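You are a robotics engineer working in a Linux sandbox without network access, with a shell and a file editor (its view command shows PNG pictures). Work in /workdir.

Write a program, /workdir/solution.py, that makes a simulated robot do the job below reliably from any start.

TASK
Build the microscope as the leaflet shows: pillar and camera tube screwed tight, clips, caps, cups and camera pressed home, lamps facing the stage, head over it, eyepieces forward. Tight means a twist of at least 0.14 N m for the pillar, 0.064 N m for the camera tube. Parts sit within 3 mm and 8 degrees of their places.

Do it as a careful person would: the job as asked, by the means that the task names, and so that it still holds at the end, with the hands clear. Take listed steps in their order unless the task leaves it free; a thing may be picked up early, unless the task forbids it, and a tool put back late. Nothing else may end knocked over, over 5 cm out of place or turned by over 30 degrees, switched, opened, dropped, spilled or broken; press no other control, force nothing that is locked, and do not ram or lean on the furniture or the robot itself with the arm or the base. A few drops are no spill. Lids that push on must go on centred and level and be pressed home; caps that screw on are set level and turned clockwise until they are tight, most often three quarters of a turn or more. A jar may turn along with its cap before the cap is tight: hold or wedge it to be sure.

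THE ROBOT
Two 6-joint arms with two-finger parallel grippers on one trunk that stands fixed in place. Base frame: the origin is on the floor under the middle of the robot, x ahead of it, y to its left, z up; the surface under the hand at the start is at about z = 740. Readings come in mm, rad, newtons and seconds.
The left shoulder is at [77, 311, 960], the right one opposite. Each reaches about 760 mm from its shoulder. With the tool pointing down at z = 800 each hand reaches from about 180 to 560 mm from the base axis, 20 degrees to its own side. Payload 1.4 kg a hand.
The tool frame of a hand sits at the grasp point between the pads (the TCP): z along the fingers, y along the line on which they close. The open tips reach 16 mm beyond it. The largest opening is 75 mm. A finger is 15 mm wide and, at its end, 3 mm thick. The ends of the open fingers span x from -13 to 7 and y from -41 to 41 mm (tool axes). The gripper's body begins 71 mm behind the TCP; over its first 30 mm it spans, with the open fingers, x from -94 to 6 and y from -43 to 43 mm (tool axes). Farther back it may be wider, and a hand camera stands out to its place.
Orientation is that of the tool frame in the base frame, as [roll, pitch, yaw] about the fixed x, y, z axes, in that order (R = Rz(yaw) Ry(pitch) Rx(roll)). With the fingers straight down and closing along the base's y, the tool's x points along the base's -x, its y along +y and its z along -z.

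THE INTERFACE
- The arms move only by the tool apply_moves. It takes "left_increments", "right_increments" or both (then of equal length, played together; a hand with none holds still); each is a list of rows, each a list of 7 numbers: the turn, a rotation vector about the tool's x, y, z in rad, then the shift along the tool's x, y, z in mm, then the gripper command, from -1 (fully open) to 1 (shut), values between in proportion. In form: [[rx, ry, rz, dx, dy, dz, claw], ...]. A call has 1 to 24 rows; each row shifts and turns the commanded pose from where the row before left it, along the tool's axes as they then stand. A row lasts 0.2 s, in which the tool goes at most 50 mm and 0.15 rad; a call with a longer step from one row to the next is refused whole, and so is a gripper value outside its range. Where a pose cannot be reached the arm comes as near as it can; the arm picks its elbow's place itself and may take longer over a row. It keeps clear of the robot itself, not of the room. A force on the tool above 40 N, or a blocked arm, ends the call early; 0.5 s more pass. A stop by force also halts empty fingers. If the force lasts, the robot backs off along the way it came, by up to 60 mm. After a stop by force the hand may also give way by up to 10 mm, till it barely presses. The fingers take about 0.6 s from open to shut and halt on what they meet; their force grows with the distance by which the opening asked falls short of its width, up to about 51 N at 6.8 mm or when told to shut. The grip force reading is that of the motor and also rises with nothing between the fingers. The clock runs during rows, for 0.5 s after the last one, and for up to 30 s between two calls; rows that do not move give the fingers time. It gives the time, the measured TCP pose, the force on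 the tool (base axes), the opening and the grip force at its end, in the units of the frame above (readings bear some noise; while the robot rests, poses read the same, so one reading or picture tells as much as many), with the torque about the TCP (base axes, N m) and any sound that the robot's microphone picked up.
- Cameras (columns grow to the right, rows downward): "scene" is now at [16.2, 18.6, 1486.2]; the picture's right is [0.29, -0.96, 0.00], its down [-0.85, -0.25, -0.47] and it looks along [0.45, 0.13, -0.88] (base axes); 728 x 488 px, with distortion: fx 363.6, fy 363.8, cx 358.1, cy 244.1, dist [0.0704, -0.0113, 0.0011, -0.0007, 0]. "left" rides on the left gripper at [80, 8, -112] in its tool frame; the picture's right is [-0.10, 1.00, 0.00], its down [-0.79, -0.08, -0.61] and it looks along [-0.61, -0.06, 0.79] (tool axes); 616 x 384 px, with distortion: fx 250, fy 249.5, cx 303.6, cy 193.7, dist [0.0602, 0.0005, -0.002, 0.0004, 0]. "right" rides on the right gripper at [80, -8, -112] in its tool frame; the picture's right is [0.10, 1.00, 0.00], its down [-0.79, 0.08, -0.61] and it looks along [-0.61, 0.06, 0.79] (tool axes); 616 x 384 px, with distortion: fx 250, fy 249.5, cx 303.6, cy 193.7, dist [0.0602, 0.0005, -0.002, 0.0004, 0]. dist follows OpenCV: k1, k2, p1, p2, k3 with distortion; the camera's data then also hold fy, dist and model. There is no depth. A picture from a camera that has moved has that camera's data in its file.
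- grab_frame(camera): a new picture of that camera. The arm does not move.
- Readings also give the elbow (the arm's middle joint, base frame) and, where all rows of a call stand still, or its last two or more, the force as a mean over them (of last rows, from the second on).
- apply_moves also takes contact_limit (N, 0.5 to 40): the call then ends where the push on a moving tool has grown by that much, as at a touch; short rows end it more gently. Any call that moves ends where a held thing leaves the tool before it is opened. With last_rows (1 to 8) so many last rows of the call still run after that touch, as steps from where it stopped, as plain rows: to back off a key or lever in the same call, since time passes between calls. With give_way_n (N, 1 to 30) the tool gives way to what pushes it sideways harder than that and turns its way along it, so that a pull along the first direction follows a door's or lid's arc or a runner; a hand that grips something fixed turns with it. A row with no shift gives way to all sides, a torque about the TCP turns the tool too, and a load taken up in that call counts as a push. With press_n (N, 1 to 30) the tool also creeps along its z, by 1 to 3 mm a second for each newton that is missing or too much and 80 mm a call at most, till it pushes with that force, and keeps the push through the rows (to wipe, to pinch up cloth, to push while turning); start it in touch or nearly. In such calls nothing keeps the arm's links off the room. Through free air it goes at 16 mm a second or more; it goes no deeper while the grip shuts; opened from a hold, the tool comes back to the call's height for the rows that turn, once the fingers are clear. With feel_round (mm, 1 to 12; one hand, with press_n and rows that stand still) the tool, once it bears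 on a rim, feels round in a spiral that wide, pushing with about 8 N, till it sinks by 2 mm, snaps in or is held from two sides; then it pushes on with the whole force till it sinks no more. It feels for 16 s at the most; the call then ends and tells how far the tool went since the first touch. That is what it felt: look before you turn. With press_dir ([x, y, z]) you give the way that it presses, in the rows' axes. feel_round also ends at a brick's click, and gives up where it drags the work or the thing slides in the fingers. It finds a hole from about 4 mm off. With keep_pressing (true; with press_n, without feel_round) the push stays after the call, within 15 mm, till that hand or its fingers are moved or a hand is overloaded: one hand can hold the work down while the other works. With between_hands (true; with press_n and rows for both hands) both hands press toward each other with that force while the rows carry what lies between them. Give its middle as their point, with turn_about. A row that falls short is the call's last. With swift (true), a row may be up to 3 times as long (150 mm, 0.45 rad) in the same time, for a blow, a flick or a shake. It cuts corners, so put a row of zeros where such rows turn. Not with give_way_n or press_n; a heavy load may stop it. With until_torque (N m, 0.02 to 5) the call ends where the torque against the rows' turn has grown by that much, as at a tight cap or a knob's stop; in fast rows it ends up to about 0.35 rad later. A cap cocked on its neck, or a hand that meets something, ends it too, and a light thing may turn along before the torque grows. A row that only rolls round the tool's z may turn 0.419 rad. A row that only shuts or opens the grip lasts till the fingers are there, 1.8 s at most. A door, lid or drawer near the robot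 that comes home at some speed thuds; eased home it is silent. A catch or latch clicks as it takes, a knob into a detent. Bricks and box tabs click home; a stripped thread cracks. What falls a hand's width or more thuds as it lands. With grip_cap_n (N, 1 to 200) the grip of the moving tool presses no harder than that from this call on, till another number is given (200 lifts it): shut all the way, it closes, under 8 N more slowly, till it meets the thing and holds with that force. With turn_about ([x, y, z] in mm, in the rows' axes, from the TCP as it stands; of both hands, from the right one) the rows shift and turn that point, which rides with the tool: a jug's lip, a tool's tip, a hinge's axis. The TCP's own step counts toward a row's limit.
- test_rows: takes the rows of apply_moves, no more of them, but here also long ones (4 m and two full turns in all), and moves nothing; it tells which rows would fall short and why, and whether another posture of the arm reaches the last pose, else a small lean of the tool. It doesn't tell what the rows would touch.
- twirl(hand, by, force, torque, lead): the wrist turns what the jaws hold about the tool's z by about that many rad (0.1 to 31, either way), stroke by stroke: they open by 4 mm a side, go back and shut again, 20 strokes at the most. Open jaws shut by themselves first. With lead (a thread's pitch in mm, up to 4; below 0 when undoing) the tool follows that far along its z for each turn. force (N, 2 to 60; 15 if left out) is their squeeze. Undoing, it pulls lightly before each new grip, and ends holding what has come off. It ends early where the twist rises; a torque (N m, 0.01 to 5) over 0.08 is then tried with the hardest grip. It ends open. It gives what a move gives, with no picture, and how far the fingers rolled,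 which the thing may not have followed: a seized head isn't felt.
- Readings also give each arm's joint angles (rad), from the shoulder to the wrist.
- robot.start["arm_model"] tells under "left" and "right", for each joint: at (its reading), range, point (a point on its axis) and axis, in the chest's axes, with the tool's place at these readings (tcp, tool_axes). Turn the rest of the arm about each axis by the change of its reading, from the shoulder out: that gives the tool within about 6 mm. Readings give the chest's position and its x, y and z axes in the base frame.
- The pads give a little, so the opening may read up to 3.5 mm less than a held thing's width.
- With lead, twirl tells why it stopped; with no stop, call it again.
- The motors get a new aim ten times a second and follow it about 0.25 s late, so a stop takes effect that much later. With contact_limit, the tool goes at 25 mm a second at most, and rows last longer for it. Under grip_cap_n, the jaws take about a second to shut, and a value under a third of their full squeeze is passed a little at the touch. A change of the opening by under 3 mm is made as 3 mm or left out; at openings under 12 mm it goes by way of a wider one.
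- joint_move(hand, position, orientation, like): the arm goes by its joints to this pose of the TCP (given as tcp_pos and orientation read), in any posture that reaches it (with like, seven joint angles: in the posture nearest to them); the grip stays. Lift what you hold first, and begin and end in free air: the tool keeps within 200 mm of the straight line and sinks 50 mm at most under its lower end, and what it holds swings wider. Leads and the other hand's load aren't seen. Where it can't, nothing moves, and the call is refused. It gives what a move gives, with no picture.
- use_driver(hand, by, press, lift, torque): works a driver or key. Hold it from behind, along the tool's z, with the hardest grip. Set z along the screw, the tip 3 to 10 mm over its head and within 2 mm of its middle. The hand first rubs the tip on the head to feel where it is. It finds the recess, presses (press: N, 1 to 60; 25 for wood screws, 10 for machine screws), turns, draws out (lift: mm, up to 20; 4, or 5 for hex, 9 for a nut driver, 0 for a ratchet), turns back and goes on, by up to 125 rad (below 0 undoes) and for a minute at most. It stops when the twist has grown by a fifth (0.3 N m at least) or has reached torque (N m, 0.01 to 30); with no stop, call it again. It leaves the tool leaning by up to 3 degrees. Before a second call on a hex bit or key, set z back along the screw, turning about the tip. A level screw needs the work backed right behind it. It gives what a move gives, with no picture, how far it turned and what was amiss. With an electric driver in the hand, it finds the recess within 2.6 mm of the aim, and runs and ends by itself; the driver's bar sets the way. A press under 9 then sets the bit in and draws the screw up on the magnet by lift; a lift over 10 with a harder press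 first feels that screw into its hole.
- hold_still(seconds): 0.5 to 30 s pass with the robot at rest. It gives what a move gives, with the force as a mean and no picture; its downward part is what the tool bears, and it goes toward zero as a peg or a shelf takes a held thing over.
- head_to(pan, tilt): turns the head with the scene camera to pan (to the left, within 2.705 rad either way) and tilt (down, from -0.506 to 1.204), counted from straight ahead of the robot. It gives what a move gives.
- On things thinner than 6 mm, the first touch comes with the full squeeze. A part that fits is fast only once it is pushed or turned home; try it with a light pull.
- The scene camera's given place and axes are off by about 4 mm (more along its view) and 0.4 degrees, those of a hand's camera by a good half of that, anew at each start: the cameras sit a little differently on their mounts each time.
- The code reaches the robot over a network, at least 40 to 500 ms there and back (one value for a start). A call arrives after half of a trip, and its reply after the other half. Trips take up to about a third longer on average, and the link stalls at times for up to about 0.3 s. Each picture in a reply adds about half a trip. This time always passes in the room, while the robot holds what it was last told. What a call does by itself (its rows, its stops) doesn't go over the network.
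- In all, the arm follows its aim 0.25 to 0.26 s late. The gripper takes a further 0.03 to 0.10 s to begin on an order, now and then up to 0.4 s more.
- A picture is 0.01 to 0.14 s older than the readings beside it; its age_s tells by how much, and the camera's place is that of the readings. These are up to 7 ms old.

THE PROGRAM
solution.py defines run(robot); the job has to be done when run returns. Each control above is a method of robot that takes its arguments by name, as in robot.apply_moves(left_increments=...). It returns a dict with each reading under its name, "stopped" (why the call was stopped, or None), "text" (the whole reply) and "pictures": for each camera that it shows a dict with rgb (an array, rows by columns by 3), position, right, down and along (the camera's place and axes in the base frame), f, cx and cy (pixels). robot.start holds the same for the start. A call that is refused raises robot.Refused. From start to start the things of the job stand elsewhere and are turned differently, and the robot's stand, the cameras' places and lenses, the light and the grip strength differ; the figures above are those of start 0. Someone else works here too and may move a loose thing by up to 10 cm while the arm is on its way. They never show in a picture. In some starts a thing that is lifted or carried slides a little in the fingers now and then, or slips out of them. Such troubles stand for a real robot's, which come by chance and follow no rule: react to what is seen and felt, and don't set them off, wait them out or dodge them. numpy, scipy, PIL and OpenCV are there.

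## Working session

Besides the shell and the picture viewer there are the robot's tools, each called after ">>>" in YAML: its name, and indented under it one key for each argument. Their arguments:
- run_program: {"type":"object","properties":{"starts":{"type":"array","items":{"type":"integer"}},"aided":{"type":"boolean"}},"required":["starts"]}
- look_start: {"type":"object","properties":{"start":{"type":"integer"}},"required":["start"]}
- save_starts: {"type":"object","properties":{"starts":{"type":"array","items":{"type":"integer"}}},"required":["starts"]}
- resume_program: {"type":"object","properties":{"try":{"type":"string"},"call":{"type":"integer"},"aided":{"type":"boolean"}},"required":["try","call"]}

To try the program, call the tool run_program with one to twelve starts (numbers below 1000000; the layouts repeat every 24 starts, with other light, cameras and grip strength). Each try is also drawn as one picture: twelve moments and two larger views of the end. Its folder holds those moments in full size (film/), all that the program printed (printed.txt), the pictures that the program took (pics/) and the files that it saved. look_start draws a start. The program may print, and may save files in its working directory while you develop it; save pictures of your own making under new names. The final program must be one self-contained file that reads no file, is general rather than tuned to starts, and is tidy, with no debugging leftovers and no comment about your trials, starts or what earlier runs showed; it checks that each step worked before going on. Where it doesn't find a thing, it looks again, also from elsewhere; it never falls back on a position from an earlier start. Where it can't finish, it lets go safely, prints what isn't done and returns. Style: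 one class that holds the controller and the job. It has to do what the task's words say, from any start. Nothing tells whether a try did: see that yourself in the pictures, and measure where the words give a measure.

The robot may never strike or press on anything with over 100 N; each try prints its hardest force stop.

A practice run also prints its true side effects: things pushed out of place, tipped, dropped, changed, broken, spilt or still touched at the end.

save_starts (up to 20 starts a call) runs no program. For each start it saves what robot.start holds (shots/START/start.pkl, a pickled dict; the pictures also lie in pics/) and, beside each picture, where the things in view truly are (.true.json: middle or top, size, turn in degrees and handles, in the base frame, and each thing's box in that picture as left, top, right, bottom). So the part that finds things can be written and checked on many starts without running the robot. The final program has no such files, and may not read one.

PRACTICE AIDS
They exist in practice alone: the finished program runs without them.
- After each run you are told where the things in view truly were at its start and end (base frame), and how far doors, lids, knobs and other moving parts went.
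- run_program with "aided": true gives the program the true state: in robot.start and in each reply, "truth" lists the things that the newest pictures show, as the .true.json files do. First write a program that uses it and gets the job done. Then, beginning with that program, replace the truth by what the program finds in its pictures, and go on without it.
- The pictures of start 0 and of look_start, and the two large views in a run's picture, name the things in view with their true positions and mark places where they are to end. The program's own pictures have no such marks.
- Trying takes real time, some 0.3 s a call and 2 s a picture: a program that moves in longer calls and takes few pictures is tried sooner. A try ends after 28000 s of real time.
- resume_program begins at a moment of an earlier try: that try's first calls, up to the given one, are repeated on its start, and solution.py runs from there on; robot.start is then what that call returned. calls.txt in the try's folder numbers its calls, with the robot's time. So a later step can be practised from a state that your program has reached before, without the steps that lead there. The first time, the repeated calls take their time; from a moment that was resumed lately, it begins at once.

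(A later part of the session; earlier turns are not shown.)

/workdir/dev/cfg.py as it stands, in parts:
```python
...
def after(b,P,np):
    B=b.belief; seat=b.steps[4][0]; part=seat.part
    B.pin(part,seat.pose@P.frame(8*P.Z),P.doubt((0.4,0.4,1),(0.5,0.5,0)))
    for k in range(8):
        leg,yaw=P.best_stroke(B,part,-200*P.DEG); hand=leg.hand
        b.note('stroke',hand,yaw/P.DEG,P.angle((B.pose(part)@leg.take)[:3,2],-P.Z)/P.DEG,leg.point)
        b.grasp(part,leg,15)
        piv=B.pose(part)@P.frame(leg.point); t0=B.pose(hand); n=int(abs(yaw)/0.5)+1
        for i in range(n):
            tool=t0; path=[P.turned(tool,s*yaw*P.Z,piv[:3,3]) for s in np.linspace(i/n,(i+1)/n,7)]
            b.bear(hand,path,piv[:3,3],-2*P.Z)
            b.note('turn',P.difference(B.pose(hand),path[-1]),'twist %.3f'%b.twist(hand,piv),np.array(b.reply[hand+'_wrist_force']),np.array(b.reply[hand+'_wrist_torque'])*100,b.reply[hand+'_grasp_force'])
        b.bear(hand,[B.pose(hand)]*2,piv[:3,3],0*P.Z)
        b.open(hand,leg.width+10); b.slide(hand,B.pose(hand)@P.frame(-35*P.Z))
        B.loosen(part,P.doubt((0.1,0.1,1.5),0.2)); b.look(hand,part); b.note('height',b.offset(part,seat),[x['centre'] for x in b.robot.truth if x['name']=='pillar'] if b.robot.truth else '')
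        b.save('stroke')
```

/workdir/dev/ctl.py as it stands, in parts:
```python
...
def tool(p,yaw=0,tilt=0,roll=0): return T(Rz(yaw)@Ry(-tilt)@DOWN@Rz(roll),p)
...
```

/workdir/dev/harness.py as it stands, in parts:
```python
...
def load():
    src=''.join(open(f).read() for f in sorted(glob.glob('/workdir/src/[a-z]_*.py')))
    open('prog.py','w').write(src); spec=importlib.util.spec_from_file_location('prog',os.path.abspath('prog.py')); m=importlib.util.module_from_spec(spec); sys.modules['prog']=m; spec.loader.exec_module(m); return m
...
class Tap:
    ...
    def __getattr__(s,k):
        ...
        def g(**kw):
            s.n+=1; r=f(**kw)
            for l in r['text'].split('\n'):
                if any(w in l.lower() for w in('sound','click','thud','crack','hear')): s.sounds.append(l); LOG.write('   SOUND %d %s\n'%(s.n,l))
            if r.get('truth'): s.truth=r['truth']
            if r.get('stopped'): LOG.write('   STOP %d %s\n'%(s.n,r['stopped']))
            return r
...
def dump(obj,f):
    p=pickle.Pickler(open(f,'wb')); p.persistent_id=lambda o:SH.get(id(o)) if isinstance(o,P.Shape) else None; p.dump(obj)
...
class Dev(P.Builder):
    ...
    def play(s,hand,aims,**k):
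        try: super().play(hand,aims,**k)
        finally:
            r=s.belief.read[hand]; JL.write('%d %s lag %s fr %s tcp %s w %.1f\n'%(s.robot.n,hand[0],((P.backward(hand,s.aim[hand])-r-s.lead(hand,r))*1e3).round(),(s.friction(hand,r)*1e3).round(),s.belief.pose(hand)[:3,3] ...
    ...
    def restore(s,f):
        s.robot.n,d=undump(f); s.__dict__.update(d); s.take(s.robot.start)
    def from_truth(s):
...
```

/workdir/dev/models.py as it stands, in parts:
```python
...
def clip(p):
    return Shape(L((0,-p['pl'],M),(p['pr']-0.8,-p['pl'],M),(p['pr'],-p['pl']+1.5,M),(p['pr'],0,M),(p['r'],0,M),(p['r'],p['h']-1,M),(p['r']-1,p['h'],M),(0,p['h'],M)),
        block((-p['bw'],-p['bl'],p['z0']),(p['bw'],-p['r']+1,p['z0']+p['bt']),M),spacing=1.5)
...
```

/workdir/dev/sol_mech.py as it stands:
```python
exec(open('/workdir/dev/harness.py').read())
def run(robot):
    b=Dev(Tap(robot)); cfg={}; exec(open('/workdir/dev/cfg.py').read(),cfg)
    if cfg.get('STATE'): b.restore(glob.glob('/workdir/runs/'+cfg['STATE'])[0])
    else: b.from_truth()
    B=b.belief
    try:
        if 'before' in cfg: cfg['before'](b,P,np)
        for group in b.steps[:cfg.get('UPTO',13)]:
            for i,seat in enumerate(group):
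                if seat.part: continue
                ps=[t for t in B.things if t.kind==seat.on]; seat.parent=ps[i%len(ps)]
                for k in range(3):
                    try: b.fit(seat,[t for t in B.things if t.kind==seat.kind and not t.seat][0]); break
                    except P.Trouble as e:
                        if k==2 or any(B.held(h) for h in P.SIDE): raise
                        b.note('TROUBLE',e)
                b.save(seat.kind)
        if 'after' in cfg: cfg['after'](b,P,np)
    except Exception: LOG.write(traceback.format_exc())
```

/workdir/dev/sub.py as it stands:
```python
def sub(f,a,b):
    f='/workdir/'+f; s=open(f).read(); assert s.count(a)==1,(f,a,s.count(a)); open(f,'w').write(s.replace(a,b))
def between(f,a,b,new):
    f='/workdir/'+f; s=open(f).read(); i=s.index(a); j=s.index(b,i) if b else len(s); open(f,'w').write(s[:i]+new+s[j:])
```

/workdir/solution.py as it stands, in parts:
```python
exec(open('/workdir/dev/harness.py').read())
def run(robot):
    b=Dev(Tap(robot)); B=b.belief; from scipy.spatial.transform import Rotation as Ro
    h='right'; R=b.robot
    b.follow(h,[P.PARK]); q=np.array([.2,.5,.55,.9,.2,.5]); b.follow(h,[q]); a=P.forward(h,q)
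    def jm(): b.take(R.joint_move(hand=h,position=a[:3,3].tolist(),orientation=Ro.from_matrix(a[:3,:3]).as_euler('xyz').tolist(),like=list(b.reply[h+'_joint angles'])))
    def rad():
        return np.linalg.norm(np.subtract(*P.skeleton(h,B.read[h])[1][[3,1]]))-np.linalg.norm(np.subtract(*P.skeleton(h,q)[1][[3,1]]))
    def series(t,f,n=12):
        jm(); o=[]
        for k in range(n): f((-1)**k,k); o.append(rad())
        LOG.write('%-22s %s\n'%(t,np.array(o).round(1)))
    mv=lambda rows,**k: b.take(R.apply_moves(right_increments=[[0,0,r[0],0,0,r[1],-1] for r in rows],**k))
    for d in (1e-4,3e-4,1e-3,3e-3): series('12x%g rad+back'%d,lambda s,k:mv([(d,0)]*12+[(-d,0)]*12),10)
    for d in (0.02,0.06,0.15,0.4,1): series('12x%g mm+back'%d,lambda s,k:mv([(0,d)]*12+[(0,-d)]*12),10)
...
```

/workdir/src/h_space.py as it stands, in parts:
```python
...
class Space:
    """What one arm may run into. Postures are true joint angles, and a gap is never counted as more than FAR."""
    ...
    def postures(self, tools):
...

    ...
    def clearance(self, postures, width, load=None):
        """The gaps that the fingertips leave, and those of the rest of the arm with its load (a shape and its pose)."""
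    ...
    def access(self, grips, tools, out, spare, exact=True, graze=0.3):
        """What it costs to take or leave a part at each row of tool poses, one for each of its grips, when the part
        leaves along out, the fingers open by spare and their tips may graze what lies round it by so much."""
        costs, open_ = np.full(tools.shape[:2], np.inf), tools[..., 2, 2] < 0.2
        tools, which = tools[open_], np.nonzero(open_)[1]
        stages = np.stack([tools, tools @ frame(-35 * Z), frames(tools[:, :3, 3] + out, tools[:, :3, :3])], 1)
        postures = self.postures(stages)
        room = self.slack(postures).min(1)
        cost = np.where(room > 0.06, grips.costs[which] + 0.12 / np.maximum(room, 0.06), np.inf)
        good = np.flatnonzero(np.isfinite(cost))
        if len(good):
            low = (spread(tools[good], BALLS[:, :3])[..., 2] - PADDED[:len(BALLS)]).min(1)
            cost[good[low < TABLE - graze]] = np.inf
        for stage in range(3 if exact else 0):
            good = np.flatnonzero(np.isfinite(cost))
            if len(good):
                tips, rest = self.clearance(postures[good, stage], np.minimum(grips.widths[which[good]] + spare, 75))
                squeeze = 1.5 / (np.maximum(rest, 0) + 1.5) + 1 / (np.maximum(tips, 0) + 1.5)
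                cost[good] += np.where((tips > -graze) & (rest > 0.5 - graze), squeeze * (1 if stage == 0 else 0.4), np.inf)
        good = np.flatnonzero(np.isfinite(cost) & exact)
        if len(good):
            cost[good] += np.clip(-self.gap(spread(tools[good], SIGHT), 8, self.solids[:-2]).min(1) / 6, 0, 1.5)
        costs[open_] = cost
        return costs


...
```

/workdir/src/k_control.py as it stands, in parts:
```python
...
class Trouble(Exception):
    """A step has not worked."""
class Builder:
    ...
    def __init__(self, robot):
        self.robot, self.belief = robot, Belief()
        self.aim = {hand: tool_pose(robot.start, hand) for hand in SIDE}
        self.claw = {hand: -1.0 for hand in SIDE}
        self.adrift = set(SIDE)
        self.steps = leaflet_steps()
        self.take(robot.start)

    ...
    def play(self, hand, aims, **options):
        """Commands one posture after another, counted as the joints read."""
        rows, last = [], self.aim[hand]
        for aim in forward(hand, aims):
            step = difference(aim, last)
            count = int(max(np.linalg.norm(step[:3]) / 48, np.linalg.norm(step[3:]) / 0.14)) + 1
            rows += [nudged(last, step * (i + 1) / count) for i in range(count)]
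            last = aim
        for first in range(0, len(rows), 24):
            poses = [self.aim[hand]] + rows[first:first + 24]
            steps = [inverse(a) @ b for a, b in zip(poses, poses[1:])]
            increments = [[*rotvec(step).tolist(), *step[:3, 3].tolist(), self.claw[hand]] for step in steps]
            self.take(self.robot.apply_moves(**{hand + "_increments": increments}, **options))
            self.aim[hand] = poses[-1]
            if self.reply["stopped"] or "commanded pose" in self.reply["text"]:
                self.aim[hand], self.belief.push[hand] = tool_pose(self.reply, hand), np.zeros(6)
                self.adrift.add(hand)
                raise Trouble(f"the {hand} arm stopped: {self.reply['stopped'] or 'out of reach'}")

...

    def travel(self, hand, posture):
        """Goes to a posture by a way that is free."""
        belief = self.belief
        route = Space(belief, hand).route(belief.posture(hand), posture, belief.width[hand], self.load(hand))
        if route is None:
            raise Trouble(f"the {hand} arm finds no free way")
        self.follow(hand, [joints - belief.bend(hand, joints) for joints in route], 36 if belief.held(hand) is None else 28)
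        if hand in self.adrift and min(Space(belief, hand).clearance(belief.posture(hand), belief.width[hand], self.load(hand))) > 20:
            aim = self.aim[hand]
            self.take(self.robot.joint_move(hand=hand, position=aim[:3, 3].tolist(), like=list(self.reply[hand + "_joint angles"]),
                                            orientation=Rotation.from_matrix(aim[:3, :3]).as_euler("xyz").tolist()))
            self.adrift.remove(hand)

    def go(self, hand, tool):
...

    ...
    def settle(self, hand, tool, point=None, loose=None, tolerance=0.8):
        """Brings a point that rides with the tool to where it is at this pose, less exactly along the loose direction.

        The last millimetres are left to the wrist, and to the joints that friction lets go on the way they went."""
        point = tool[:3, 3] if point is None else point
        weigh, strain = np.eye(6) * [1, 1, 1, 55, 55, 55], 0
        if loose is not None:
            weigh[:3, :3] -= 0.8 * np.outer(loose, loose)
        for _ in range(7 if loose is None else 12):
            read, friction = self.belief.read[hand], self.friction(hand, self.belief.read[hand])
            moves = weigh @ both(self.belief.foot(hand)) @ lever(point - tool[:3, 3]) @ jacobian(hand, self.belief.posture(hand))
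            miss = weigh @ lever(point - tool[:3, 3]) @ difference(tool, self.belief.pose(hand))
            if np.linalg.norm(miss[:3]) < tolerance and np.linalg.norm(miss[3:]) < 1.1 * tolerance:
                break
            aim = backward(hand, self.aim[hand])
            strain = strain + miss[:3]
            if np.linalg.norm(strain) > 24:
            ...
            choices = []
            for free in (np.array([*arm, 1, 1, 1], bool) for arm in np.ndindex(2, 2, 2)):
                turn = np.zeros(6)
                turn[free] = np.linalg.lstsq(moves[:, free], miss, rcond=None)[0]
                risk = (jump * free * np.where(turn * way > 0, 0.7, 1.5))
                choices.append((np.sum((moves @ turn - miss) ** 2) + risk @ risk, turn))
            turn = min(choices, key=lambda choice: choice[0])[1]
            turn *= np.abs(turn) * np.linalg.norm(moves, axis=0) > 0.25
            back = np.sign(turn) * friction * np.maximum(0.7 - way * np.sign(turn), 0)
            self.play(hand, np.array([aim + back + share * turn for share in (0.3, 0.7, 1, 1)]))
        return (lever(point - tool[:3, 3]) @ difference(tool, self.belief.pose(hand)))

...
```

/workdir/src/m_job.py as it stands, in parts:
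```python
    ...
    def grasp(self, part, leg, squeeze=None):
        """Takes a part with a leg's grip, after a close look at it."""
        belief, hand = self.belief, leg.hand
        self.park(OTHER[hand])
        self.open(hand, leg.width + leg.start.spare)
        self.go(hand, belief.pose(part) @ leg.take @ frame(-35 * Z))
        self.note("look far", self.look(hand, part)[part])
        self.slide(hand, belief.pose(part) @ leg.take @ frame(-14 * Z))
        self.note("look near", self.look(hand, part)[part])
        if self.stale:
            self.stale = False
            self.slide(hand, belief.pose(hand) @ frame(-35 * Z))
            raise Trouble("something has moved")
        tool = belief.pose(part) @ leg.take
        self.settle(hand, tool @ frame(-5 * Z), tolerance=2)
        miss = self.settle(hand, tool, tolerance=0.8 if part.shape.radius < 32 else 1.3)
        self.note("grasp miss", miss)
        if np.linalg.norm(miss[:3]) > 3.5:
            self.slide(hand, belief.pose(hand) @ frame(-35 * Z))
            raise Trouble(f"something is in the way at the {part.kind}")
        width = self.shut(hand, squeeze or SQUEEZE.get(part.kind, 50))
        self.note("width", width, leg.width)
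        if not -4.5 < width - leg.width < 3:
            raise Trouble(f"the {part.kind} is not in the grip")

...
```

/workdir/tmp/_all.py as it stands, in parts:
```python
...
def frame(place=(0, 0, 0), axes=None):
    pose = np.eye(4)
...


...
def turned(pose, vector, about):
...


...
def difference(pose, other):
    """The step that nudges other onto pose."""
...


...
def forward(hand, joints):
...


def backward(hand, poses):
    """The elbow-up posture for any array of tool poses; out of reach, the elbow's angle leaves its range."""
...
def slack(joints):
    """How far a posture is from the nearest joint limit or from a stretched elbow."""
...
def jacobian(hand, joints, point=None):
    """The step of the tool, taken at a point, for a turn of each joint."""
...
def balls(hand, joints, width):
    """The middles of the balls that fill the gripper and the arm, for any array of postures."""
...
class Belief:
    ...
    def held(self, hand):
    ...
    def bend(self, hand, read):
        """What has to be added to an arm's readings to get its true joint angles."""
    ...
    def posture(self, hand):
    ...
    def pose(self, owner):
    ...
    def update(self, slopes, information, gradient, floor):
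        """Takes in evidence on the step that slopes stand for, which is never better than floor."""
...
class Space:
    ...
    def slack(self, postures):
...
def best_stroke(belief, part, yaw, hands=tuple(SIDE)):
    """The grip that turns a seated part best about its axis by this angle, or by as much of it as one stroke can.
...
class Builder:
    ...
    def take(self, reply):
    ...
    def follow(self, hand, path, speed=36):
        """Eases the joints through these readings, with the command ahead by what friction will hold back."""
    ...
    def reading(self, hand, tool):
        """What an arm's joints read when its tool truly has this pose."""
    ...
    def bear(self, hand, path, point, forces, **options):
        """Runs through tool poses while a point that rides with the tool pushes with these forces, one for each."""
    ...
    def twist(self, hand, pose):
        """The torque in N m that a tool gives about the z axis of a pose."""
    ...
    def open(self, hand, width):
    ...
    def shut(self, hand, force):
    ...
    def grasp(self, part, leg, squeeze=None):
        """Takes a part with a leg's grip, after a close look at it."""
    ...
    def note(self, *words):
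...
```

>>> run_program:
  starts: [0]
  aided: true

```text
start 0: the program ran to its end; ended at 572 s after 162 calls; force stops 0; side effects: none; picture: runs/027_start0/film.png
truly, at the start (base frame, mm): microscope base middle [455.0, 130.0, 760.0], turned -91.0 degrees; blue filter middle [314.0, 537.0, 755.0], turned -90.0 degrees; stage plate middle [314.0, 457.0, 756.0], turned -90.0 degrees; spot lamp middle [461.0, 598.0, 748.0], turned 132.0 degrees; spot lamp middle [235.0, 143.0, 748.0], turned -15.0 degrees; spacer sleeve middle [605.0, 297.0, 775.0], turned -25.0 degrees; focus arm middle [490.0, 438.0, 763.0], turned -2.0 degrees; microscope head middle [485.0, -49.0, 809.0], turned 69.0 degrees; eyepiece middle [302.0, 34.0, 763.0], turned 71.0 degrees; eyepiece middle [384.0, -10.0, 763.0], turned -113.0 degrees; stage clip middle [406.0, 409.0, 745.0], turned 124.0 degrees; stage clip middle [226.0, 595.0, 745.0], turned 94.0 degrees; pillar middle [528.0, -152.0, 824.0], turned -92.0 degrees; pillar cap middle [332.0, -241.0, 748.0], turned 20.0 degrees; camera tube middle [488.0, -306.0, 755.0], turned -148.0 degrees; microscope camera middle [364.0, -180.0, 758.0], turned 8.0 degrees
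truly, at the end (base frame, mm): microscope base middle [455.0, 130.0, 760.0], turned -91.0 degrees; blue filter middle [314.0, 537.0, 755.0], turned -90.0 degrees; stage plate middle [314.0, 457.0, 756.0], turned -90.0 degrees; spot lamp middle [461.0, 598.0, 748.0], turned 132.0 degrees; spot lamp middle [235.0, 143.0, 748.0], turned -15.0 degrees; spacer sleeve middle [605.0, 297.0, 775.0], turned -25.0 degrees; focus arm middle [490.0, 438.0, 763.0], turned -2.0 degrees; microscope head middle [485.0, -49.0, 809.0], turned 69.0 degrees; eyepiece middle [302.0, 34.0, 763.0], turned 71.0 degrees; eyepiece middle [384.0, -10.0, 763.0], turned -113.0 degrees; stage clip middle [406.0, 409.0, 745.0], turned 124.0 degrees; stage clip middle [226.0, 595.0, 745.0], turned 94.0 degrees; pillar middle [528.0, -152.0, 824.0], turned -92.0 degrees; pillar cap middle [332.0, -241.0, 748.0], turned 20.0 degrees; camera tube middle [488.0, -306.0, 755.0], turned -148.0 degrees; microscope camera middle [364.0, -180.0, 758.0], turned 8.0 degrees
```

```bash
cd /workdir; cat $(ls -d runs/* | tail -1)/log.txt | cut -c1-250
```

```text
12x0.0001 rad+back     [-0.3 -0.4 -0.4 -0.2 -0.1 -0.1 -0.2  0.  -0.1  0.1]
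12x0.0003 rad+back     [-0.4 -0.4 -0.3 -0.7 -0.1  0.2 -0.2 -0.2  0.4  0.2]
12x0.001 rad+back      [ 0.3  0.3 -1.6 -0.4  0.5 -0.4  0.2  0.6  0.4  1.3]
12x0.003 rad+back      [-1.2 -0.1  0.2 -1.1 -0.7  0.1  0.1 -0.4 -1.1  0.7]
12x0.02 mm+back        [-0.7 -0.6 -0.6 -0.6 -0.6 -0.6 -0.6 -0.5 -0.4 -0.4]
12x0.06 mm+back        [-0.4 -0.   0.3  0.7  0.2  0.9  1.   0.3  0.5  0. ]
12x0.15 mm+back        [ 0.7  1.   0.6 -0.4  0.4  0.3 -0.1  0.5  0.4  0.4]
12x0.4 mm+back         [ 0.6  1.   0.5  0.2  0.2  1.1  0.2  0.8 -0.2  0.2]
12x1 mm+back           [ 0.4  0.4  0.7 -0.7  0.2  0.2  0.7  0.5 -0.1  0.9]
1x0.15 mm+back         [ 0.8  0.7  0.1  0.1  0.1  0.7  1.   0.8  0.7  0.7  0.6 -0.1 -0.1 -0.2]
1x0.4 mm+back          [ 0.2  0.2  0.4  0.4  0.4  0.4  0.1 -0.1  0.1 -0.1  0.7  0.7  0.1  1. ]
1x1 mm+back            [ 0.4  0.4  0.4 -0.3 -0.1  0.2  0.5  0.5 -0.3  0.7  0.4  0.2  0.4  0.4]
1x3 mm+back            [ 1.1  0.7 -0.   0.1  0.1  0.6  0.8  0.5  1.3  1.4  0.9 -0.9 -0.5 -0.2]
```

```bash
cd /workdir
cat > dev/sol_sync.py <<'EOF'
exec(open('/workdir/dev/harness.py').read())
from prog import *
def settle(self,hand,tool,V,tolerance,trace):
    point=tool[:3,3]; weigh=np.eye(6)*[1,1,1,55,55,55]; boost=np.zeros(6); B=self.belief
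    for it in range(10):
        read,friction=B.read[hand],self.friction(hand,B.read[hand])
        moves=weigh@jacobian(hand,read); miss=weigh@difference(tool,forward(hand,read)); trace.append(miss)
        if np.linalg.norm(miss[:3])<tolerance and np.linalg.norm(miss[3:])<1.1*tolerance: break
        aim=backward(hand,self.aim[hand]); lag=aim-read; way=np.clip(lag/friction,-1,1)
        moved=read-self.before
        if V['last']: way=np.where(np.abs(moved)>0.0025,0.8*np.sign(moved),way)
        jump=np.linalg.norm(moves,axis=0)*friction*V['jump']; choices=[]
        for free in (np.array([*arm,1,1,1],bool) for arm in np.ndindex(2,2,2)):
            turn=np.zeros(6); turn[free]=np.linalg.lstsq(moves[:,free],miss,rcond=None)[0]
            risk=jump*free*np.where(turn*way>0,0.7,1.5); choices.append((np.sum((moves@turn-miss)**2)+risk@risk,turn))
        turn=min(choices,key=lambda c:c[0])[1]; turn*=np.abs(turn)*np.linalg.norm(moves,axis=0)>0.25
        back=np.sign(turn)*friction*np.maximum(V['edge']-way*np.sign(turn),0)-V['centre']*(turn==0)*way*friction
        self.before=read; n=V['rows']
        self.play(hand,np.array([aim+back*min(1,(i+1)/V['ramp'])+s*V['gain']*turn for i,s in enumerate([*np.linspace(0,1,n)[1:],1])]))
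    return it
def run(robot):
    b=Dev(Tap(robot)); B=b.belief; h='right'; R=b.robot
    b.follow(h,[PARK]); base=dict(last=0,jump=.2,edge=.7,centre=0,gain=1,rows=4,ramp=1)
    exec(open('/workdir/dev/variants.py').read(),g:={}); Vs=g['VS']; rng=np.random.default_rng(int(os.getcwd().split('start')[-1])); out=[]
    while len(out)<g['N']*len(Vs):
        q=np.array([rng.uniform(-.2,.4),rng.uniform(0,1),rng.uniform(.6,1.7),rng.uniform(0,1.3),rng.uniform(-.6,.6),rng.uniform(-1.5,1.5)]); T=forward(h,q)
        if (balls(h,q,75)[:,2]-RADII).min()<945 or balls(h,q,75)[:,0].max()>620 or T[2,2]>-0.45 or T[2,3]>1000: continue
        if slack(backward(h,T@frame(-35*Z)))<0.06: continue
        for i,v in enumerate(Vs):
            V={**base,**v}; b.follow(h,[backward(h,T@frame(-35*Z))]); a=b.aim[h]
            if i==0: b.take(R.joint_move(hand=h,position=a[:3,3].tolist(),orientation=Rotation.from_matrix(a[:3,:3]).as_euler('xyz').tolist(),like=list(b.reply[h+'_joint angles'])))
            b.before=B.read[h]; b.follow(h,[backward(h,T@frame(-14*Z))],8); t1=[];t2=[]
            n1=settle(b,h,T@frame(-5*Z),V,2,t1); n2=settle(b,h,T,V,0.8,t2); out.append((i,q[2],n1,n2,np.array(t1),np.array(t2),T))
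    pickle.dump((Vs,out),open('out.pkl','wb'))
EOF
cat > dev/variants.py <<'EOF'
N=8; VS=[{},dict(last=1),dict(last=1,centre=.8),dict(last=1,centre=.8,edge=.5,gain=.8),dict(last=1,centre=.8,rows=10,ramp=3),dict(centre=.8,edge=.6,rows=7,ramp=2,gain=.9)]
EOF
cat > dev/t33.py <<'EOF'
import sys,glob,pickle,numpy as np
out=[]
for f in glob.glob('/workdir/runs/%s_*/out.pkl'%sys.argv[1]): Vs,o=pickle.load(open(f,'rb')); out+=o
for i,v in enumerate(Vs):
  for nm,sel in(('stretched',lambda q:q<1),('bent',lambda q:q>=1)):
    o=[x for x in out if x[0]==i and sel(x[1])]; fin=np.array([np.linalg.norm(x[5][-1,:3]) for x in o]); low=np.array([max(x[5][:,2].max(),x[4][:,2].max()+5*x[6][2,2]) for x in o]); worst=np.array([np.linalg.norm(x[5][1:,:3],axis=1).max() if len(x[5])>1 else 0 for x in o])
    print('%-9s n%2d it %.1f+%.1f fail %d fin %.1f/%.1f low %.1f/%.1f worst %.1f/%.1f'%(nm,len(o),np.mean([x[2] for x in o]),np.mean([x[3] for x in o]),(fin>0.8).sum(),fin.mean(),fin.max(),low.mean(),low.max(),worst.mean(),worst.max()),v if nm=='bent' else '')
EOF
cp dev/sol_sync.py solution.py
```

```text
(no output)
```

>>> run_program:
  starts: [1,2,3]
  aided: true

```text
start 1: the program ran to its end; ended at 856 s after 476 calls; force stops 0; side effects: none; picture: runs/028_start1/film.png
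truly, at the start (base frame, mm): microscope base middle [477.0, 32.0, 760.0], turned -85.0 degrees; blue filter middle [314.0, 437.0, 755.0], turned -90.0 degrees; stage plate middle [314.0, 357.0, 756.0], turned -90.0 degrees; spot lamp middle [406.0, 304.0, 749.0], turned -136.0 degrees; spot lamp middle [217.0, 173.0, 748.0], turned -2.0 degrees; spacer sleeve middle [581.0, 160.0, 775.0], turned 168.0 degrees; focus arm middle [528.0, 301.0, 763.0], turned -126.0 degrees; microscope head middle [501.0, -168.0, 811.0], turned -90.0 degrees; eyepiece middle [292.0, -184.0, 763.0], turned 124.0 degrees; eyepiece middle [290.0, 53.0, 763.0], turned -174.0 degrees; stage clip middle [501.0, 416.0, 745.0], turned -33.0 degrees; stage clip middle [365.0, 263.0, 750.0], turned -153.0 degrees; pillar middle [519.0, -268.0, 824.0], turned -90.0 degrees; pillar cap middle [379.0, -164.0, 748.0], turned -174.0 degrees; camera tube middle [307.0, -98.0, 755.0], turned 133.0 degrees; microscope camera middle [370.0, -222.0, 758.0], turned 128.0 degrees
truly, at the end (base frame, mm): microscope base middle [477.0, 32.0, 760.0], turned -85.0 degrees; blue filter middle [314.0, 437.0, 755.0], turned -90.0 degrees; stage plate middle [314.0, 357.0, 756.0], turned -90.0 degrees; spot lamp middle [406.0, 304.0, 749.0], turned -136.0 degrees; spot lamp middle [217.0, 173.0, 748.0], turned -2.0 degrees; spacer sleeve middle [581.0, 160.0, 775.0], turned 168.0 degrees; focus arm middle [528.0, 301.0, 763.0], turned -126.0 degrees; microscope head middle [501.0, -168.0, 811.0], turned -90.0 degrees; eyepiece middle [292.0, -184.0, 763.0], turned 124.0 degrees; eyepiece middle [290.0, 53.0, 763.0], turned -174.0 degrees; stage clip middle [501.0, 416.0, 745.0], turned -33.0 degrees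; stage clip middle [365.0, 263.0, 750.0], turned -153.0 degrees; pillar middle [519.0, -268.0, 824.0], turned -90.0 degrees; pillar cap middle [379.0, -164.0, 748.0], turned -174.0 degrees; camera tube middle [307.0, -98.0, 755.0], turned 133.0 degrees; microscope camera middle [370.0, -222.0, 758.0], turned 128.0 degrees

start 2: the program ran to its end; ended at 921 s after 494 calls; force stops 0; side effects: none; picture: runs/028_start2/film.png
truly, at the start (base frame, mm): microscope base middle [466.0, -17.0, 760.0], turned -88.0 degrees; blue filter middle [320.0, 414.0, 755.0], turned -90.0 degrees; stage plate middle [321.0, 334.0, 756.0], turned -90.0 degrees; spot lamp middle [223.0, -128.0, 748.0], turned -19.0 degrees; spot lamp middle [309.0, -157.0, 748.0], turned 99.0 degrees; spacer sleeve middle [517.0, 431.0, 775.0], turned 87.0 degrees; focus arm middle [532.0, 207.0, 763.0], turned -79.0 degrees; microscope head middle [490.0, -205.0, 811.0], turned -90.0 degrees; eyepiece middle [604.0, -189.0, 763.0], turned -4.0 degrees; eyepiece middle [293.0, -393.0, 763.0], turned 63.0 degrees; stage clip middle [456.0, 127.0, 745.0], turned 54.0 degrees; stage clip middle [301.0, -40.0, 745.0], turned 16.0 degrees; pillar middle [509.0, -305.0, 824.0], turned -90.0 degrees; pillar cap middle [404.0, -330.0, 748.0], turned -79.0 degrees; camera tube middle [295.0, 98.0, 755.0], turned -19.0 degrees; microscope camera middle [483.0, -410.0, 758.0], turned 177.0 degrees
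truly, at the end (base frame, mm): microscope base middle [466.0, -17.0, 760.0], turned -88.0 degrees; blue filter middle [320.0, 414.0, 755.0], turned -90.0 degrees; stage plate middle [321.0, 334.0, 756.0], turned -90.0 degrees; spot lamp middle [223.0, -128.0, 748.0], turned -19.0 degrees; spot lamp middle [309.0, -157.0, 748.0], turned 99.0 degrees; spacer sleeve middle [517.0, 431.0, 775.0], turned 87.0 degrees; focus arm middle [532.0, 207.0, 763.0], turned -79.0 degrees; microscope head middle [490.0, -205.0, 811.0], turned -90.0 degrees; eyepiece middle [604.0, -189.0, 763.0], turned -4.0 degrees; eyepiece middle [293.0, -393.0, 763.0], turned 63.0 degrees; stage clip middle [456.0, 127.0, 745.0], turned 54.0 degrees; stage clip middle [301.0, -40.0, 745.0], turned 16.0 degrees; pillar middle [509.0, -305.0, 824.0], turned -90.0 degrees; pillar cap middle [404.0, -330.0, 748.0], turned -79.0 degrees; camera tube middle [295.0, 98.0, 755.0], turned -19.0 degrees; eye cup middle [348.0, -285.0, 747.0], turned -24.0 degrees

start 3: the program ran to its end; ended at 840 s after 449 calls; force stops 0; side effects: none; picture: runs/028_start3/film.png
truly, at the start (base frame, mm): microscope base middle [447.0, 43.0, 760.0], turned -95.0 degrees; blue filter middle [244.0, 420.0, 755.0], turned -90.0 degrees; stage plate middle [244.0, 340.0, 756.0], turned -90.0 degrees; spot lamp middle [389.0, 436.0, 748.0], turned -122.0 degrees; spot lamp middle [359.0, 533.0, 748.0], turned 126.0 degrees; spacer sleeve middle [400.0, 189.0, 775.0], turned -53.0 degrees; focus arm middle [563.0, 384.0, 763.0], turned 86.0 degrees; microscope head middle [496.0, -118.0, 807.0], turned -93.0 degrees; eyepiece middle [286.0, 103.0, 763.0], turned 55.0 degrees; eyepiece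 middle [338.0, -98.0, 763.0], turned -156.0 degrees; stage clip middle [301.0, 441.0, 750.0], turned 96.0 degrees; stage clip middle [209.0, 43.0, 745.0], turned 143.0 degrees; pillar middle [459.0, -255.0, 824.0], turned -90.0 degrees; pillar cap middle [334.0, -265.0, 748.0], turned 80.0 degrees; camera tube middle [268.0, -235.0, 755.0], turned -104.0 degrees; microscope camera middle [293.0, -328.0, 758.0], turned 115.0 degrees
truly, at the end (base frame, mm): microscope base middle [447.0, 43.0, 760.0], turned -95.0 degrees; blue filter middle [244.0, 420.0, 755.0], turned -90.0 degrees; stage plate middle [244.0, 340.0, 756.0], turned -90.0 degrees; spot lamp middle [389.0, 436.0, 748.0], turned -122.0 degrees; spot lamp middle [359.0, 533.0, 748.0], turned 126.0 degrees; spacer sleeve middle [400.0, 189.0, 775.0], turned -53.0 degrees; focus arm middle [563.0, 384.0, 763.0], turned 86.0 degrees; microscope head middle [496.0, -118.0, 807.0], turned -93.0 degrees; eyepiece middle [286.0, 103.0, 763.0], turned 55.0 degrees; eyepiece middle [338.0, -98.0, 763.0], turned -156.0 degrees; stage clip middle [301.0, 441.0, 750.0], turned 96.0 degrees; stage clip middle [209.0, 43.0, 745.0], turned 143.0 degrees; pillar middle [459.0, -255.0, 824.0], turned -90.0 degrees; pillar cap middle [334.0, -265.0, 748.0], turned 80.0 degrees; camera tube middle [268.0, -235.0, 755.0], turned -104.0 degrees; microscope camera middle [293.0, -328.0, 758.0], turned 115.0 degrees
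```

```bash
cd /workdir; python dev/t33.py 028
```

```text
stretched n 4 it 1.5+7.5 fail 3 fin 2.7/6.8 low 3.6/6.6 worst 4.0/6.8 
bent      n20 it 1.8+4.8 fail 4 fin 0.7/1.7 low 1.4/4.9 worst 2.4/5.1 {}
stretched n 4 it 1.0+5.8 fail 2 fin 2.0/5.0 low 6.8/13.4 worst 7.1/13.4 
bent      n20 it 1.4+5.5 fail 6 fin 0.8/1.7 low 1.8/3.9 worst 2.3/5.2 {'last': 1}
stretched n 4 it 4.8+6.0 fail 2 fin 2.7/5.5 low 3.2/6.8 worst 4.2/7.1 
bent      n20 it 1.6+5.5 fail 4 fin 0.8/2.1 low 1.5/3.9 worst 2.2/4.3 {'last': 1, 'centre': 0.8}
stretched n 4 it 4.8+7.0 fail 3 fin 2.2/4.8 low 4.3/9.6 worst 5.0/10.5 
bent      n20 it 2.0+5.3 fail 4 fin 0.7/2.1 low 0.9/3.2 worst 3.3/6.1 {'last': 1, 'centre': 0.8, 'edge': 0.5, 'gain': 0.8}
stretched n 4 it 6.5+7.0 fail 2 fin 1.7/3.1 low 4.8/9.4 worst 6.2/9.6 
bent      n20 it 1.4+4.8 fail 4 fin 0.9/3.8 low 1.4/4.7 worst 2.7/5.0 {'last': 1, 'centre': 0.8, 'rows': 10, 'ramp': 3}
stretched n 4 it 1.8+7.2 fail 2 fin 3.8/7.2 low 4.1/7.1 worst 5.8/7.2 
bent      n20 it 2.2+4.2 fail 2 fin 0.6/1.0 low 1.0/4.1 worst 2.3/4.1 {'centre': 0.8, 'edge': 0.6, 'rows': 7, 'ramp': 2, 'gain': 0.9}
```

```bash
cd /workdir; for d in runs/028_* runs/012_* runs/021_start0 runs/022_start0 runs/019_start0; do echo $d $(stat -c '%y' $d/solution.py | cut -c12-19) $(stat -c '%y' $d/film.png | cut -c12-19) $( [ -f $d/prog.py ] && stat -c '%y' $d/prog.py | cut -c12-19) $(wc -l < $d/calls.txt) $(grep -c grab $d/calls.txt) $(tail -1 $d/calls.txt); done; nproc
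```

```text
runs/028_start1 20:05:59 00:00:00 20:06:00 476 0 476 855.5 s apply_moves
runs/028_start2 20:06:01 00:00:00 20:06:02 494 0 494 920.5 s apply_moves
runs/028_start3 20:06:02 00:00:00 20:06:03 449 0 449 840.1 s apply_moves
runs/012_start12 18:22:05 00:00:00 83 18 83 188.1 s grab_frame
runs/012_start14 18:21:39 00:00:00 81 18 81 181.2 s grab_frame
runs/012_start15 18:21:43 00:00:00 82 18 82 184.0 s grab_frame
runs/012_start16 18:21:15 00:00:00 83 18 83 189.8 s grab_frame
runs/012_start17 18:21:15 00:00:00 82 18 82 209.4 s grab_frame
runs/012_start18 18:21:44 00:00:00 83 18 83 187.6 s grab_frame
runs/012_start19 18:22:09 00:00:00 83 18 83 203.1 s grab_frame
runs/012_start20 18:21:15 00:00:00 81 18 81 183.6 s grab_frame
runs/012_start21 18:21:40 00:00:00 82 18 82 195.5 s grab_frame
runs/012_start22 18:22:08 00:00:00 82 18 82 186.2 s grab_frame
runs/012_start23 18:21:13 00:00:00 82 18 82 181.9 s grab_frame
runs/021_start0 19:23:01 00:00:00 19:23:02 522 104 522 938.1 s grab_frame
runs/022_start0 19:37:11 00:00:00 19:37:11 529 106 529 953.0 s apply_moves
runs/019_start0 19:08:01 00:00:00 19:08:01 228 57 228 445.5 s grab_frame
2
```

```bash
cd /workdir; stat -c '%n %y' runs/028_*/out.pkl runs/021_start0/log.txt runs/021_start0/state_288.pkl runs/022_start0/log.txt runs/027_start0/{log.txt,prog.py} runs/026_start0/{log.txt,prog.py} runs/012_start12/log.pkl| cut -c1-60
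```

```text
runs/028_start1/out.pkl 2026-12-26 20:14:59.597168156 +0000
runs/028_start2/out.pkl 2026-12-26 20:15:38.152724710 +0000
runs/028_start3/out.pkl 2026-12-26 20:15:04.563870353 +0000
runs/021_start0/log.txt 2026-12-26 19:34:51.859356791 +0000
runs/021_start0/state_288.pkl 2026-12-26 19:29:26.679279103 
runs/022_start0/log.txt 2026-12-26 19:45:03.121725867 +0000
runs/027_start0/log.txt 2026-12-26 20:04:14.377495957 +0000
runs/027_start0/prog.py 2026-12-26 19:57:48.010582876 +0000
runs/026_start0/log.txt 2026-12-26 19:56:59.808102829 +0000
runs/026_start0/prog.py 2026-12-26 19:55:12.122031218 +0000
runs/012_start12/log.pkl 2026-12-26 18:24:30.076925852 +0000
```

```bash
cd /workdir
cd dev; python - <<'EOF'
from sub import *
f='src/k_control.py'
sub(f,'''        self.adrift = set(SIDE)
''','''        self.drift = {hand: 20 for hand in SIDE}
''')
sub(f,'self.adrift.add(hand)','self.drift[hand] += 20')
sub(f,'self.aim[hand] = poses[-1]\n','self.aim[hand], self.drift[hand] = poses[-1], self.drift[hand] + 1\n')
between(f,'    def travel(','    def go(','''    def anchor(self, hand):
        """Commands the present pose outright now and then, since a long chain of increments drifts."""
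        belief, aim = self.belief, self.aim[hand]
        if self.drift[hand] > 12 and min(Space(belief, hand).clearance(belief.posture(hand), belief.width[hand], self.load(hand))) > 8:
            self.take(self.robot.joint_move(hand=hand, position=aim[:3, 3].tolist(), like=list(self.reply[hand + "_joint angles"]),
                                            orientation=Rotation.from_matrix(aim[:3, :3]).as_euler("xyz").tolist()))
            self.drift[hand] = 0

    def travel(self, hand, posture):
        """Goes to a posture by a way that is free."""
        belief = self.belief
        route = Space(belief, hand).route(belief.posture(hand), posture, belief.width[hand], self.load(hand))
        if route is None:
            raise Trouble(f"the {hand} arm finds no free way")
        self.anchor(hand)
        self.follow(hand, [joints - belief.bend(hand, joints) for joints in route], 36 if belief.held(hand) is None else 28)
        self.anchor(hand)

''')
sub(f,'''            back = np.sign(turn) * friction * np.maximum(0.7 - way * np.sign(turn), 0)
            self.play(hand, np.array([aim + back + share * turn for share in (0.3, 0.7, 1, 1)]))''','''            back = friction * (np.sign(turn) * np.maximum(0.6 - way * np.sign(turn), 0) - 0.8 * way * (turn == 0))
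            self.play(hand, aim + np.outer([0.6, 1, 1, 1], back) + np.outer([0.1, 0.45, 0.75, 0.9], turn))''')
sub(f,'range(7 if loose is None else 12)','range(9 if loose is None else 14)')
f='src/h_space.py'
sub(f,'''        cost = np.where(room > 0.06, grips.costs[which] + 0.12 / np.maximum(room, 0.06), np.inf)
''','''        cost = np.where(room > 0.06, grips.costs[which] + 0.12 / np.maximum(room, 0.06), np.inf)
        cost += 3 * np.maximum(1.15 - postures[:, 0, 2], 0)
''')
f='src/m_job.py'
sub(f,'tolerance=0.8 if part.shape.radius < 32 else 1.3)','tolerance=1.0 if part.shape.radius < 32 else 2.0)')
sub(f,'if np.linalg.norm(miss[:3]) > 3.5:','if np.linalg.norm(miss[:3]) > 5:')
f='dev/harness.py'
sub(f,"s.__dict__.update(d); s.take","s.__dict__.update(d); s.drift={h:20 for h in P.SIDE}; s.take")
sub(f,"LOG.write('   SOUND %d %s\\n'%(s.n,l))","LOG.write('   SOUND %d %s %s\\n'%(s.n,l,r.get('heard')))")
EOF
sed -i 's/for k in range(8):/for k in range(7):/' cfg.py; cp sol_mech.py ../solution.py
```

```text
(no output)
```

>>> resume_program:
  try: "021_start0"
  call: 522
  aided: true

```text
start 0: the program ran to its end; ended at 1200 s after 147 calls; force stops 0; side effects: none; picture: runs/029_start0/film.png
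truly, at the start (base frame, mm): microscope base middle [455.0, 130.0, 760.0], turned -91.0 degrees; blue filter middle [314.0, 537.0, 755.0], turned -90.0 degrees; stage plate middle [314.0, 457.0, 756.0], turned -90.0 degrees; spot lamp middle [461.0, 598.0, 748.0], turned 132.0 degrees; spot lamp middle [235.0, 143.0, 748.0], turned -15.0 degrees; spacer sleeve middle [605.0, 297.0, 775.0], turned -25.0 degrees; focus arm middle [490.0, 438.0, 763.0], turned -2.0 degrees; microscope head middle [485.0, -49.0, 809.0], turned 69.0 degrees; eyepiece middle [302.0, 34.0, 763.0], turned 71.0 degrees; eyepiece middle [384.0, -10.0, 763.0], turned -113.0 degrees; stage clip middle [406.0, 409.0, 745.0], turned 124.0 degrees; stage clip middle [226.0, 595.0, 745.0], turned 94.0 degrees; pillar middle [528.0, -152.0, 824.0], turned -92.0 degrees; pillar cap middle [332.0, -241.0, 748.0], turned 20.0 degrees; camera tube middle [488.0, -306.0, 755.0], turned -148.0 degrees; microscope camera middle [364.0, -180.0, 758.0], turned 8.0 degrees
truly, at the end (base frame, mm): microscope base middle [455.0, 131.0, 760.0], turned -91.0 degrees; stage plate middle [425.0, 131.0, 761.0], turned 130.0 degrees; spot lamp middle [450.0, 236.0, 747.0], turned -74.0 degrees; spot lamp middle [482.0, 47.0, 764.0], turned 64.0 degrees; spacer sleeve middle [605.0, 297.0, 775.0], turned -25.0 degrees; focus arm middle [490.0, 438.0, 763.0], turned -2.0 degrees; microscope head middle [483.0, -49.0, 809.0], turned 69.0 degrees; eyepiece middle [302.0, 34.0, 763.0], turned 71.0 degrees; eyepiece middle [384.0, -10.0, 763.0], turned -113.0 degrees; stage clip middle [456.0, 166.0, 765.0], turned -144.0 degrees; stage clip middle [453.0, 119.0, 766.0], turned -131.0 degrees; pillar middle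 [530.0, 129.0, 851.0], turned 28.0 degrees; pillar cap middle [332.0, -241.0, 748.0], turned 20.0 degrees; camera tube middle [488.0, -306.0, 755.0], turned -148.0 degrees; microscope camera middle [364.0, -180.0, 758.0], turned 8.0 degrees; eye cup middle [426.0, -227.0, 747.0], turned 99.0 degrees
```

```bash
cd /workdir; cat $(ls -d runs/* | tail -1)/log.txt | grep -v "look \|SAVED" | cut -c1-150
```

```text
522 stroke left -125.93 37.49 [  0.  -0. 100.]
533 grasp miss [0.2 0.3 1.4|0.2 0.3 0.2]
534 width 21.60 22.00
535 turn [0.9 -0.8 0.5|-0.1 -0.6 0.0] twist -0.124 [ 5.  -4.6  2. ] [20. 11. 10.] 13.90
536 turn [1.4 -1.3 0.1|-0.1 -0.4 -0.2] twist -0.076 [ 2.4 -1.3  2.1] [7. 0. 7.] 14.10
537 turn [0.7 -1.7 -0.5|-0.2 -0.4 -0.1] twist -0.062 [-1.8 -0.5  1.7] [0. 2. 6.] 14.20
538 turn [0.5 -1.7 -0.8|-0.1 -0.1 -0.3] twist -0.106 [-6.2  0.1  0.5] [ -4. -10.  10.] 14.00
539 turn [-0.8 -2.2 -2.3|-0.2 0.0 -0.2] twist -0.048 [-5.6 -0.5  1.4] [ 2. -5.  4.] 13.80
543 height [0.15 0.03 7.86] ((530.00 129.00 855.00)) ~[ 0.1  1.5 -0.7] tilt 0/0
543 stroke left -140.74 44.62 [  0.  -0. 100.]
551 grasp miss [0.7 0.1 0.7|-0.1 0.1 0.4]
552 width 21.60 22.00
553 turn [0.3 -0.6 -0.1|0.1 -0.1 -0.1] twist -0.035 [ 3.1 -2.6  2.7] [2. 6. 2.] 10.50
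554 turn [0.5 -0.1 -0.7|0.2 -0.4 0.0] twist -0.049 [ 4.5 -2.   1.9] [11. 11.  4.] 10.60
555 turn [0.3 -0.6 -0.8|0.2 -0.1 0.6] twist -0.081 [-0.1 -0.3  2.4] [-3.  4.  8.] 10.20
556 turn [0.8 -1.1 -1.2|0.2 -0.1 0.1] twist -0.036 [-4.3 -0.6  2.2] [ -2. -11.   3.] 10.70
557 turn [0.3 -0.6 -2.2|0.4 0.1 -0.3] twist -0.089 [-7.2 -0.8  1.4] [ 3. -7.  7.] 10.50
561 height [-0.09 -0.08  5.87] ((530.00 129.00 854.00)) ~[ 0.1  1.8 -1.6] tilt 0/0
561 stroke left -140.74 44.55 [ -0.  -0. 100.]
570 grasp miss [0.6 -0.5 1.5|0.2 0.2 0.2]
571 width 21.60 22.00
572 turn [0.7 -1.7 0.7|0.2 -0.1 -0.0] twist -0.101 [ 3.2 -3.1  2.1] [8. 9. 8.] 9.90
573 turn [1.6 -1.9 1.4|-0.1 -0.6 0.2] twist -0.068 [ 2.3 -1.4  2.3] [0. 9. 6.] 9.50
574 turn [0.8 -2.2 0.7|-0.1 -0.3 0.0] twist -0.062 [-1.8 -0.2  1.6] [-6.  8.  6.] 10.30
575 turn [-0.1 -2.1 -0.4|0.0 0.4 -0.1] twist -0.077 [-4.9  0.3  2.7] [ 3. -9.  7.] 10.10
576 turn [-0.6 -2.0 -0.4|-0.3 -0.1 -0.1] twist -0.031 [-5.2 -0.4  1.9] [-1.  0.  2.] 10.20
580 height [-0.17 -0.03  5.16] ((530.00 129.00 853.00)) ~[ 0.2  1.9 -1.4] tilt 1/0
580 stroke left -140.74 44.51 [  0.  -0. 100.]
595 grasp miss [-0.7 -0.2 -1.0|0.4 -0.0 0.0]
596 width 21.60 22.00
597 turn [0.6 -1.3 0.9|0.4 -0.3 0.2] twist -0.036 [ 1.4 -1.9  3.3] [-8.  0.  3.] 8.80
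598 turn [1.0 -0.9 0.6|-0.1 -0.3 -0.0] twist -0.075 [ 2.2 -1.8  3.2] [3. 2. 7.] 9.40
599 turn [0.5 -1.2 -0.5|-0.2 -0.1 0.2] twist -0.069 [-5.1 -0.2  1.4] [-4. -9.  7.] 9.30
600 turn [-0.1 -1.7 0.0|-0.2 0.0 -0.1] twist -0.081 [-4.7 -0.1  1.8] [-3. -5.  8.] 9.40
601 turn [-0.1 -1.5 -0.8|-0.3 -0.0 -0.0] twist -0.069 [-6.3 -1.1  1.4] [5. 5. 6.] 9.90
605 height [-0.28  0.05  4.74] ((530.00 129.00 853.00)) ~[ 0.2  2.  -1.8] tilt 1/0
605 stroke left -140.74 44.52 [  0.  -0. 100.]
617 grasp miss [-0.9 -0.1 0.4|0.2 -0.2 0.0]
618 width 21.60 22.00
619 turn [0.5 -1.2 0.2|0.0 0.2 -0.0] twist -0.110 [ 2.7 -2.7  2. ] [-4.  3. 10.] 8.40
620 turn [0.6 -1.5 0.3|0.0 -0.1 -0.2] twist -0.080 [-0.2 -1.   2.9] [-7. -3.  8.] 8.70
621 turn [0.3 -1.4 -0.6|-0.4 -0.2 -0.2] twist -0.075 [-5.3  1.3  1.7] [ 1. -7.  8.] 9.00
622 turn [-0.2 -1.1 -1.0|-0.2 0.0 0.0] twist -0.053 [-4.8 -0.5  2. ] [-7. -1.  5.] 8.70
623 turn [-0.5 -1.4 -1.6|0.0 0.1 0.1] twist -0.034 [-5.5  0.1  1.4] [4. 0. 3.] 9.10
627 height [-0.48  0.11  4.28] ((530.00 129.00 852.00)) ~[ 0.3  2.1 -1.2] tilt 0/0
627 stroke left -140.74 44.58 [  0.  -0. 100.]
636 grasp miss [-0.9 0.1 -0.2|-0.0 0.0 0.0]
637 width 21.60 22.00
638 turn [0.7 -0.7 -0.1|0.1 -0.0 -0.2] twist -0.083 [ 3.1 -4.1  3. ] [4. 3. 7.] 14.40
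639 turn [0.6 -1.7 -0.3|-0.1 -0.3 0.3] twist -0.063 [ 0.5 -1.   1.8] [-3. -1.  6.] 14.10
640 turn [0.5 -1.6 -0.7|-0.2 -0.0 -0.1] twist -0.069 [-3.7  0.2  2.5] [ 1. -2.  7.] 14.30
641 turn [-0.2 -1.7 -0.9|-0.1 -0.1 -0.0] twist -0.073 [-0.9 -1.3 -0.1] [-8.  6.  7.] 13.90
642 turn [-0.6 -1.9 -1.7|-0.3 0.0 -0.2] twist -0.034 [-5.5  0.2 -0.4] [-13.   3.   3.] 13.70
646 height [-0.45  0.1   3.8 ] ((530.00 129.00 852.00)) ~[ 0.4  2.1 -1.7] tilt 1/0
646 stroke left -140.74 44.51 [  0.  -0. 100.]
659 grasp miss [0.8 0.4 0.7|0.3 -0.1 0.4]
660 width 21.60 22.00
661 turn [1.1 -0.4 0.5|0.0 -0.2 -0.3] twist -0.106 [ 4.8 -2.9  2.5] [2. 6. 9.] 14.80
662 turn [1.1 -1.5 -0.1|-0.0 -0.5 -0.5] twist -0.071 [ 2.1 -2.5  1.9] [14.  6.  6.] 15.40
663 turn [0.6 -1.4 -1.0|-0.2 -0.5 -0.1] twist -0.060 [-2.8  0.1  2. ] [-3. -4.  6.] 14.50
664 turn [0.4 -2.0 -0.5|-0.2 -0.1 -0.2] twist -0.064 [-5.5  0.   2.1] [ -1. -11.   6.] 14.20
665 turn [-0.9 -2.4 -1.7|-0.2 0.2 -0.7] twist -0.057 [-7.6 -0.9  0.7] [  2. -16.   5.] 13.60
669 height [-0.43  0.15  2.93] ((530.00 129.00 851.00)) ~[ 0.4  2.2 -1.6] tilt 1/0
```

```bash
cd /workdir
cat > dev/cfg.py <<'EOF'
UPTO=5; STATE='029_start0/state_669.pkl'
def after(b,P,np):
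    B=b.belief; seat=b.steps[4][0]; part=seat.part
    leg,yaw=P.best_stroke(B,part,-200*P.DEG); hand=leg.hand
    b.grasp(part,leg,15)
    piv=B.pose(part)@P.frame(leg.point); t0=B.pose(hand); n=int(abs(yaw)/0.12)+2
    arc=[P.turned(t0,s*yaw*P.Z,piv[:3,3]) for s in np.linspace(0,1,n)]
    for F in (15,15,15,15,15,15,15,6,10,15,20,30,40,50,50):
        b.shut(hand,F); o=[]
        for path in (arc[:n//2],arc[n//2:]):
            b.bear(hand,[B.pose(hand)]+path+[path[-1]]*2,piv[:3,3],-2*P.Z)
            o+=['lag %.1f twist %.3f'%(np.degrees(P.difference(B.pose(hand),path[-1])[5]),b.twist(hand,piv))]
        g=b.reply[hand+'_grasp_force']; w=B.width[hand]
        b.bear(hand,[B.pose(hand)]*2,piv[:3,3],0*P.Z)
        b.open(hand,leg.width+14); b.follow(hand,[b.reading(hand,t) for t in arc[::-3]+arc[:1]],45)
        b.robot.grab_frame(camera=hand); b.note(F,g,w,*o,[(x['centre'][2],x['yaw']) for x in b.robot.truth if x['name'] in('pillar','microscope base')],P.difference(B.pose(hand),t0))
EOF
```

```text
(no output)
```

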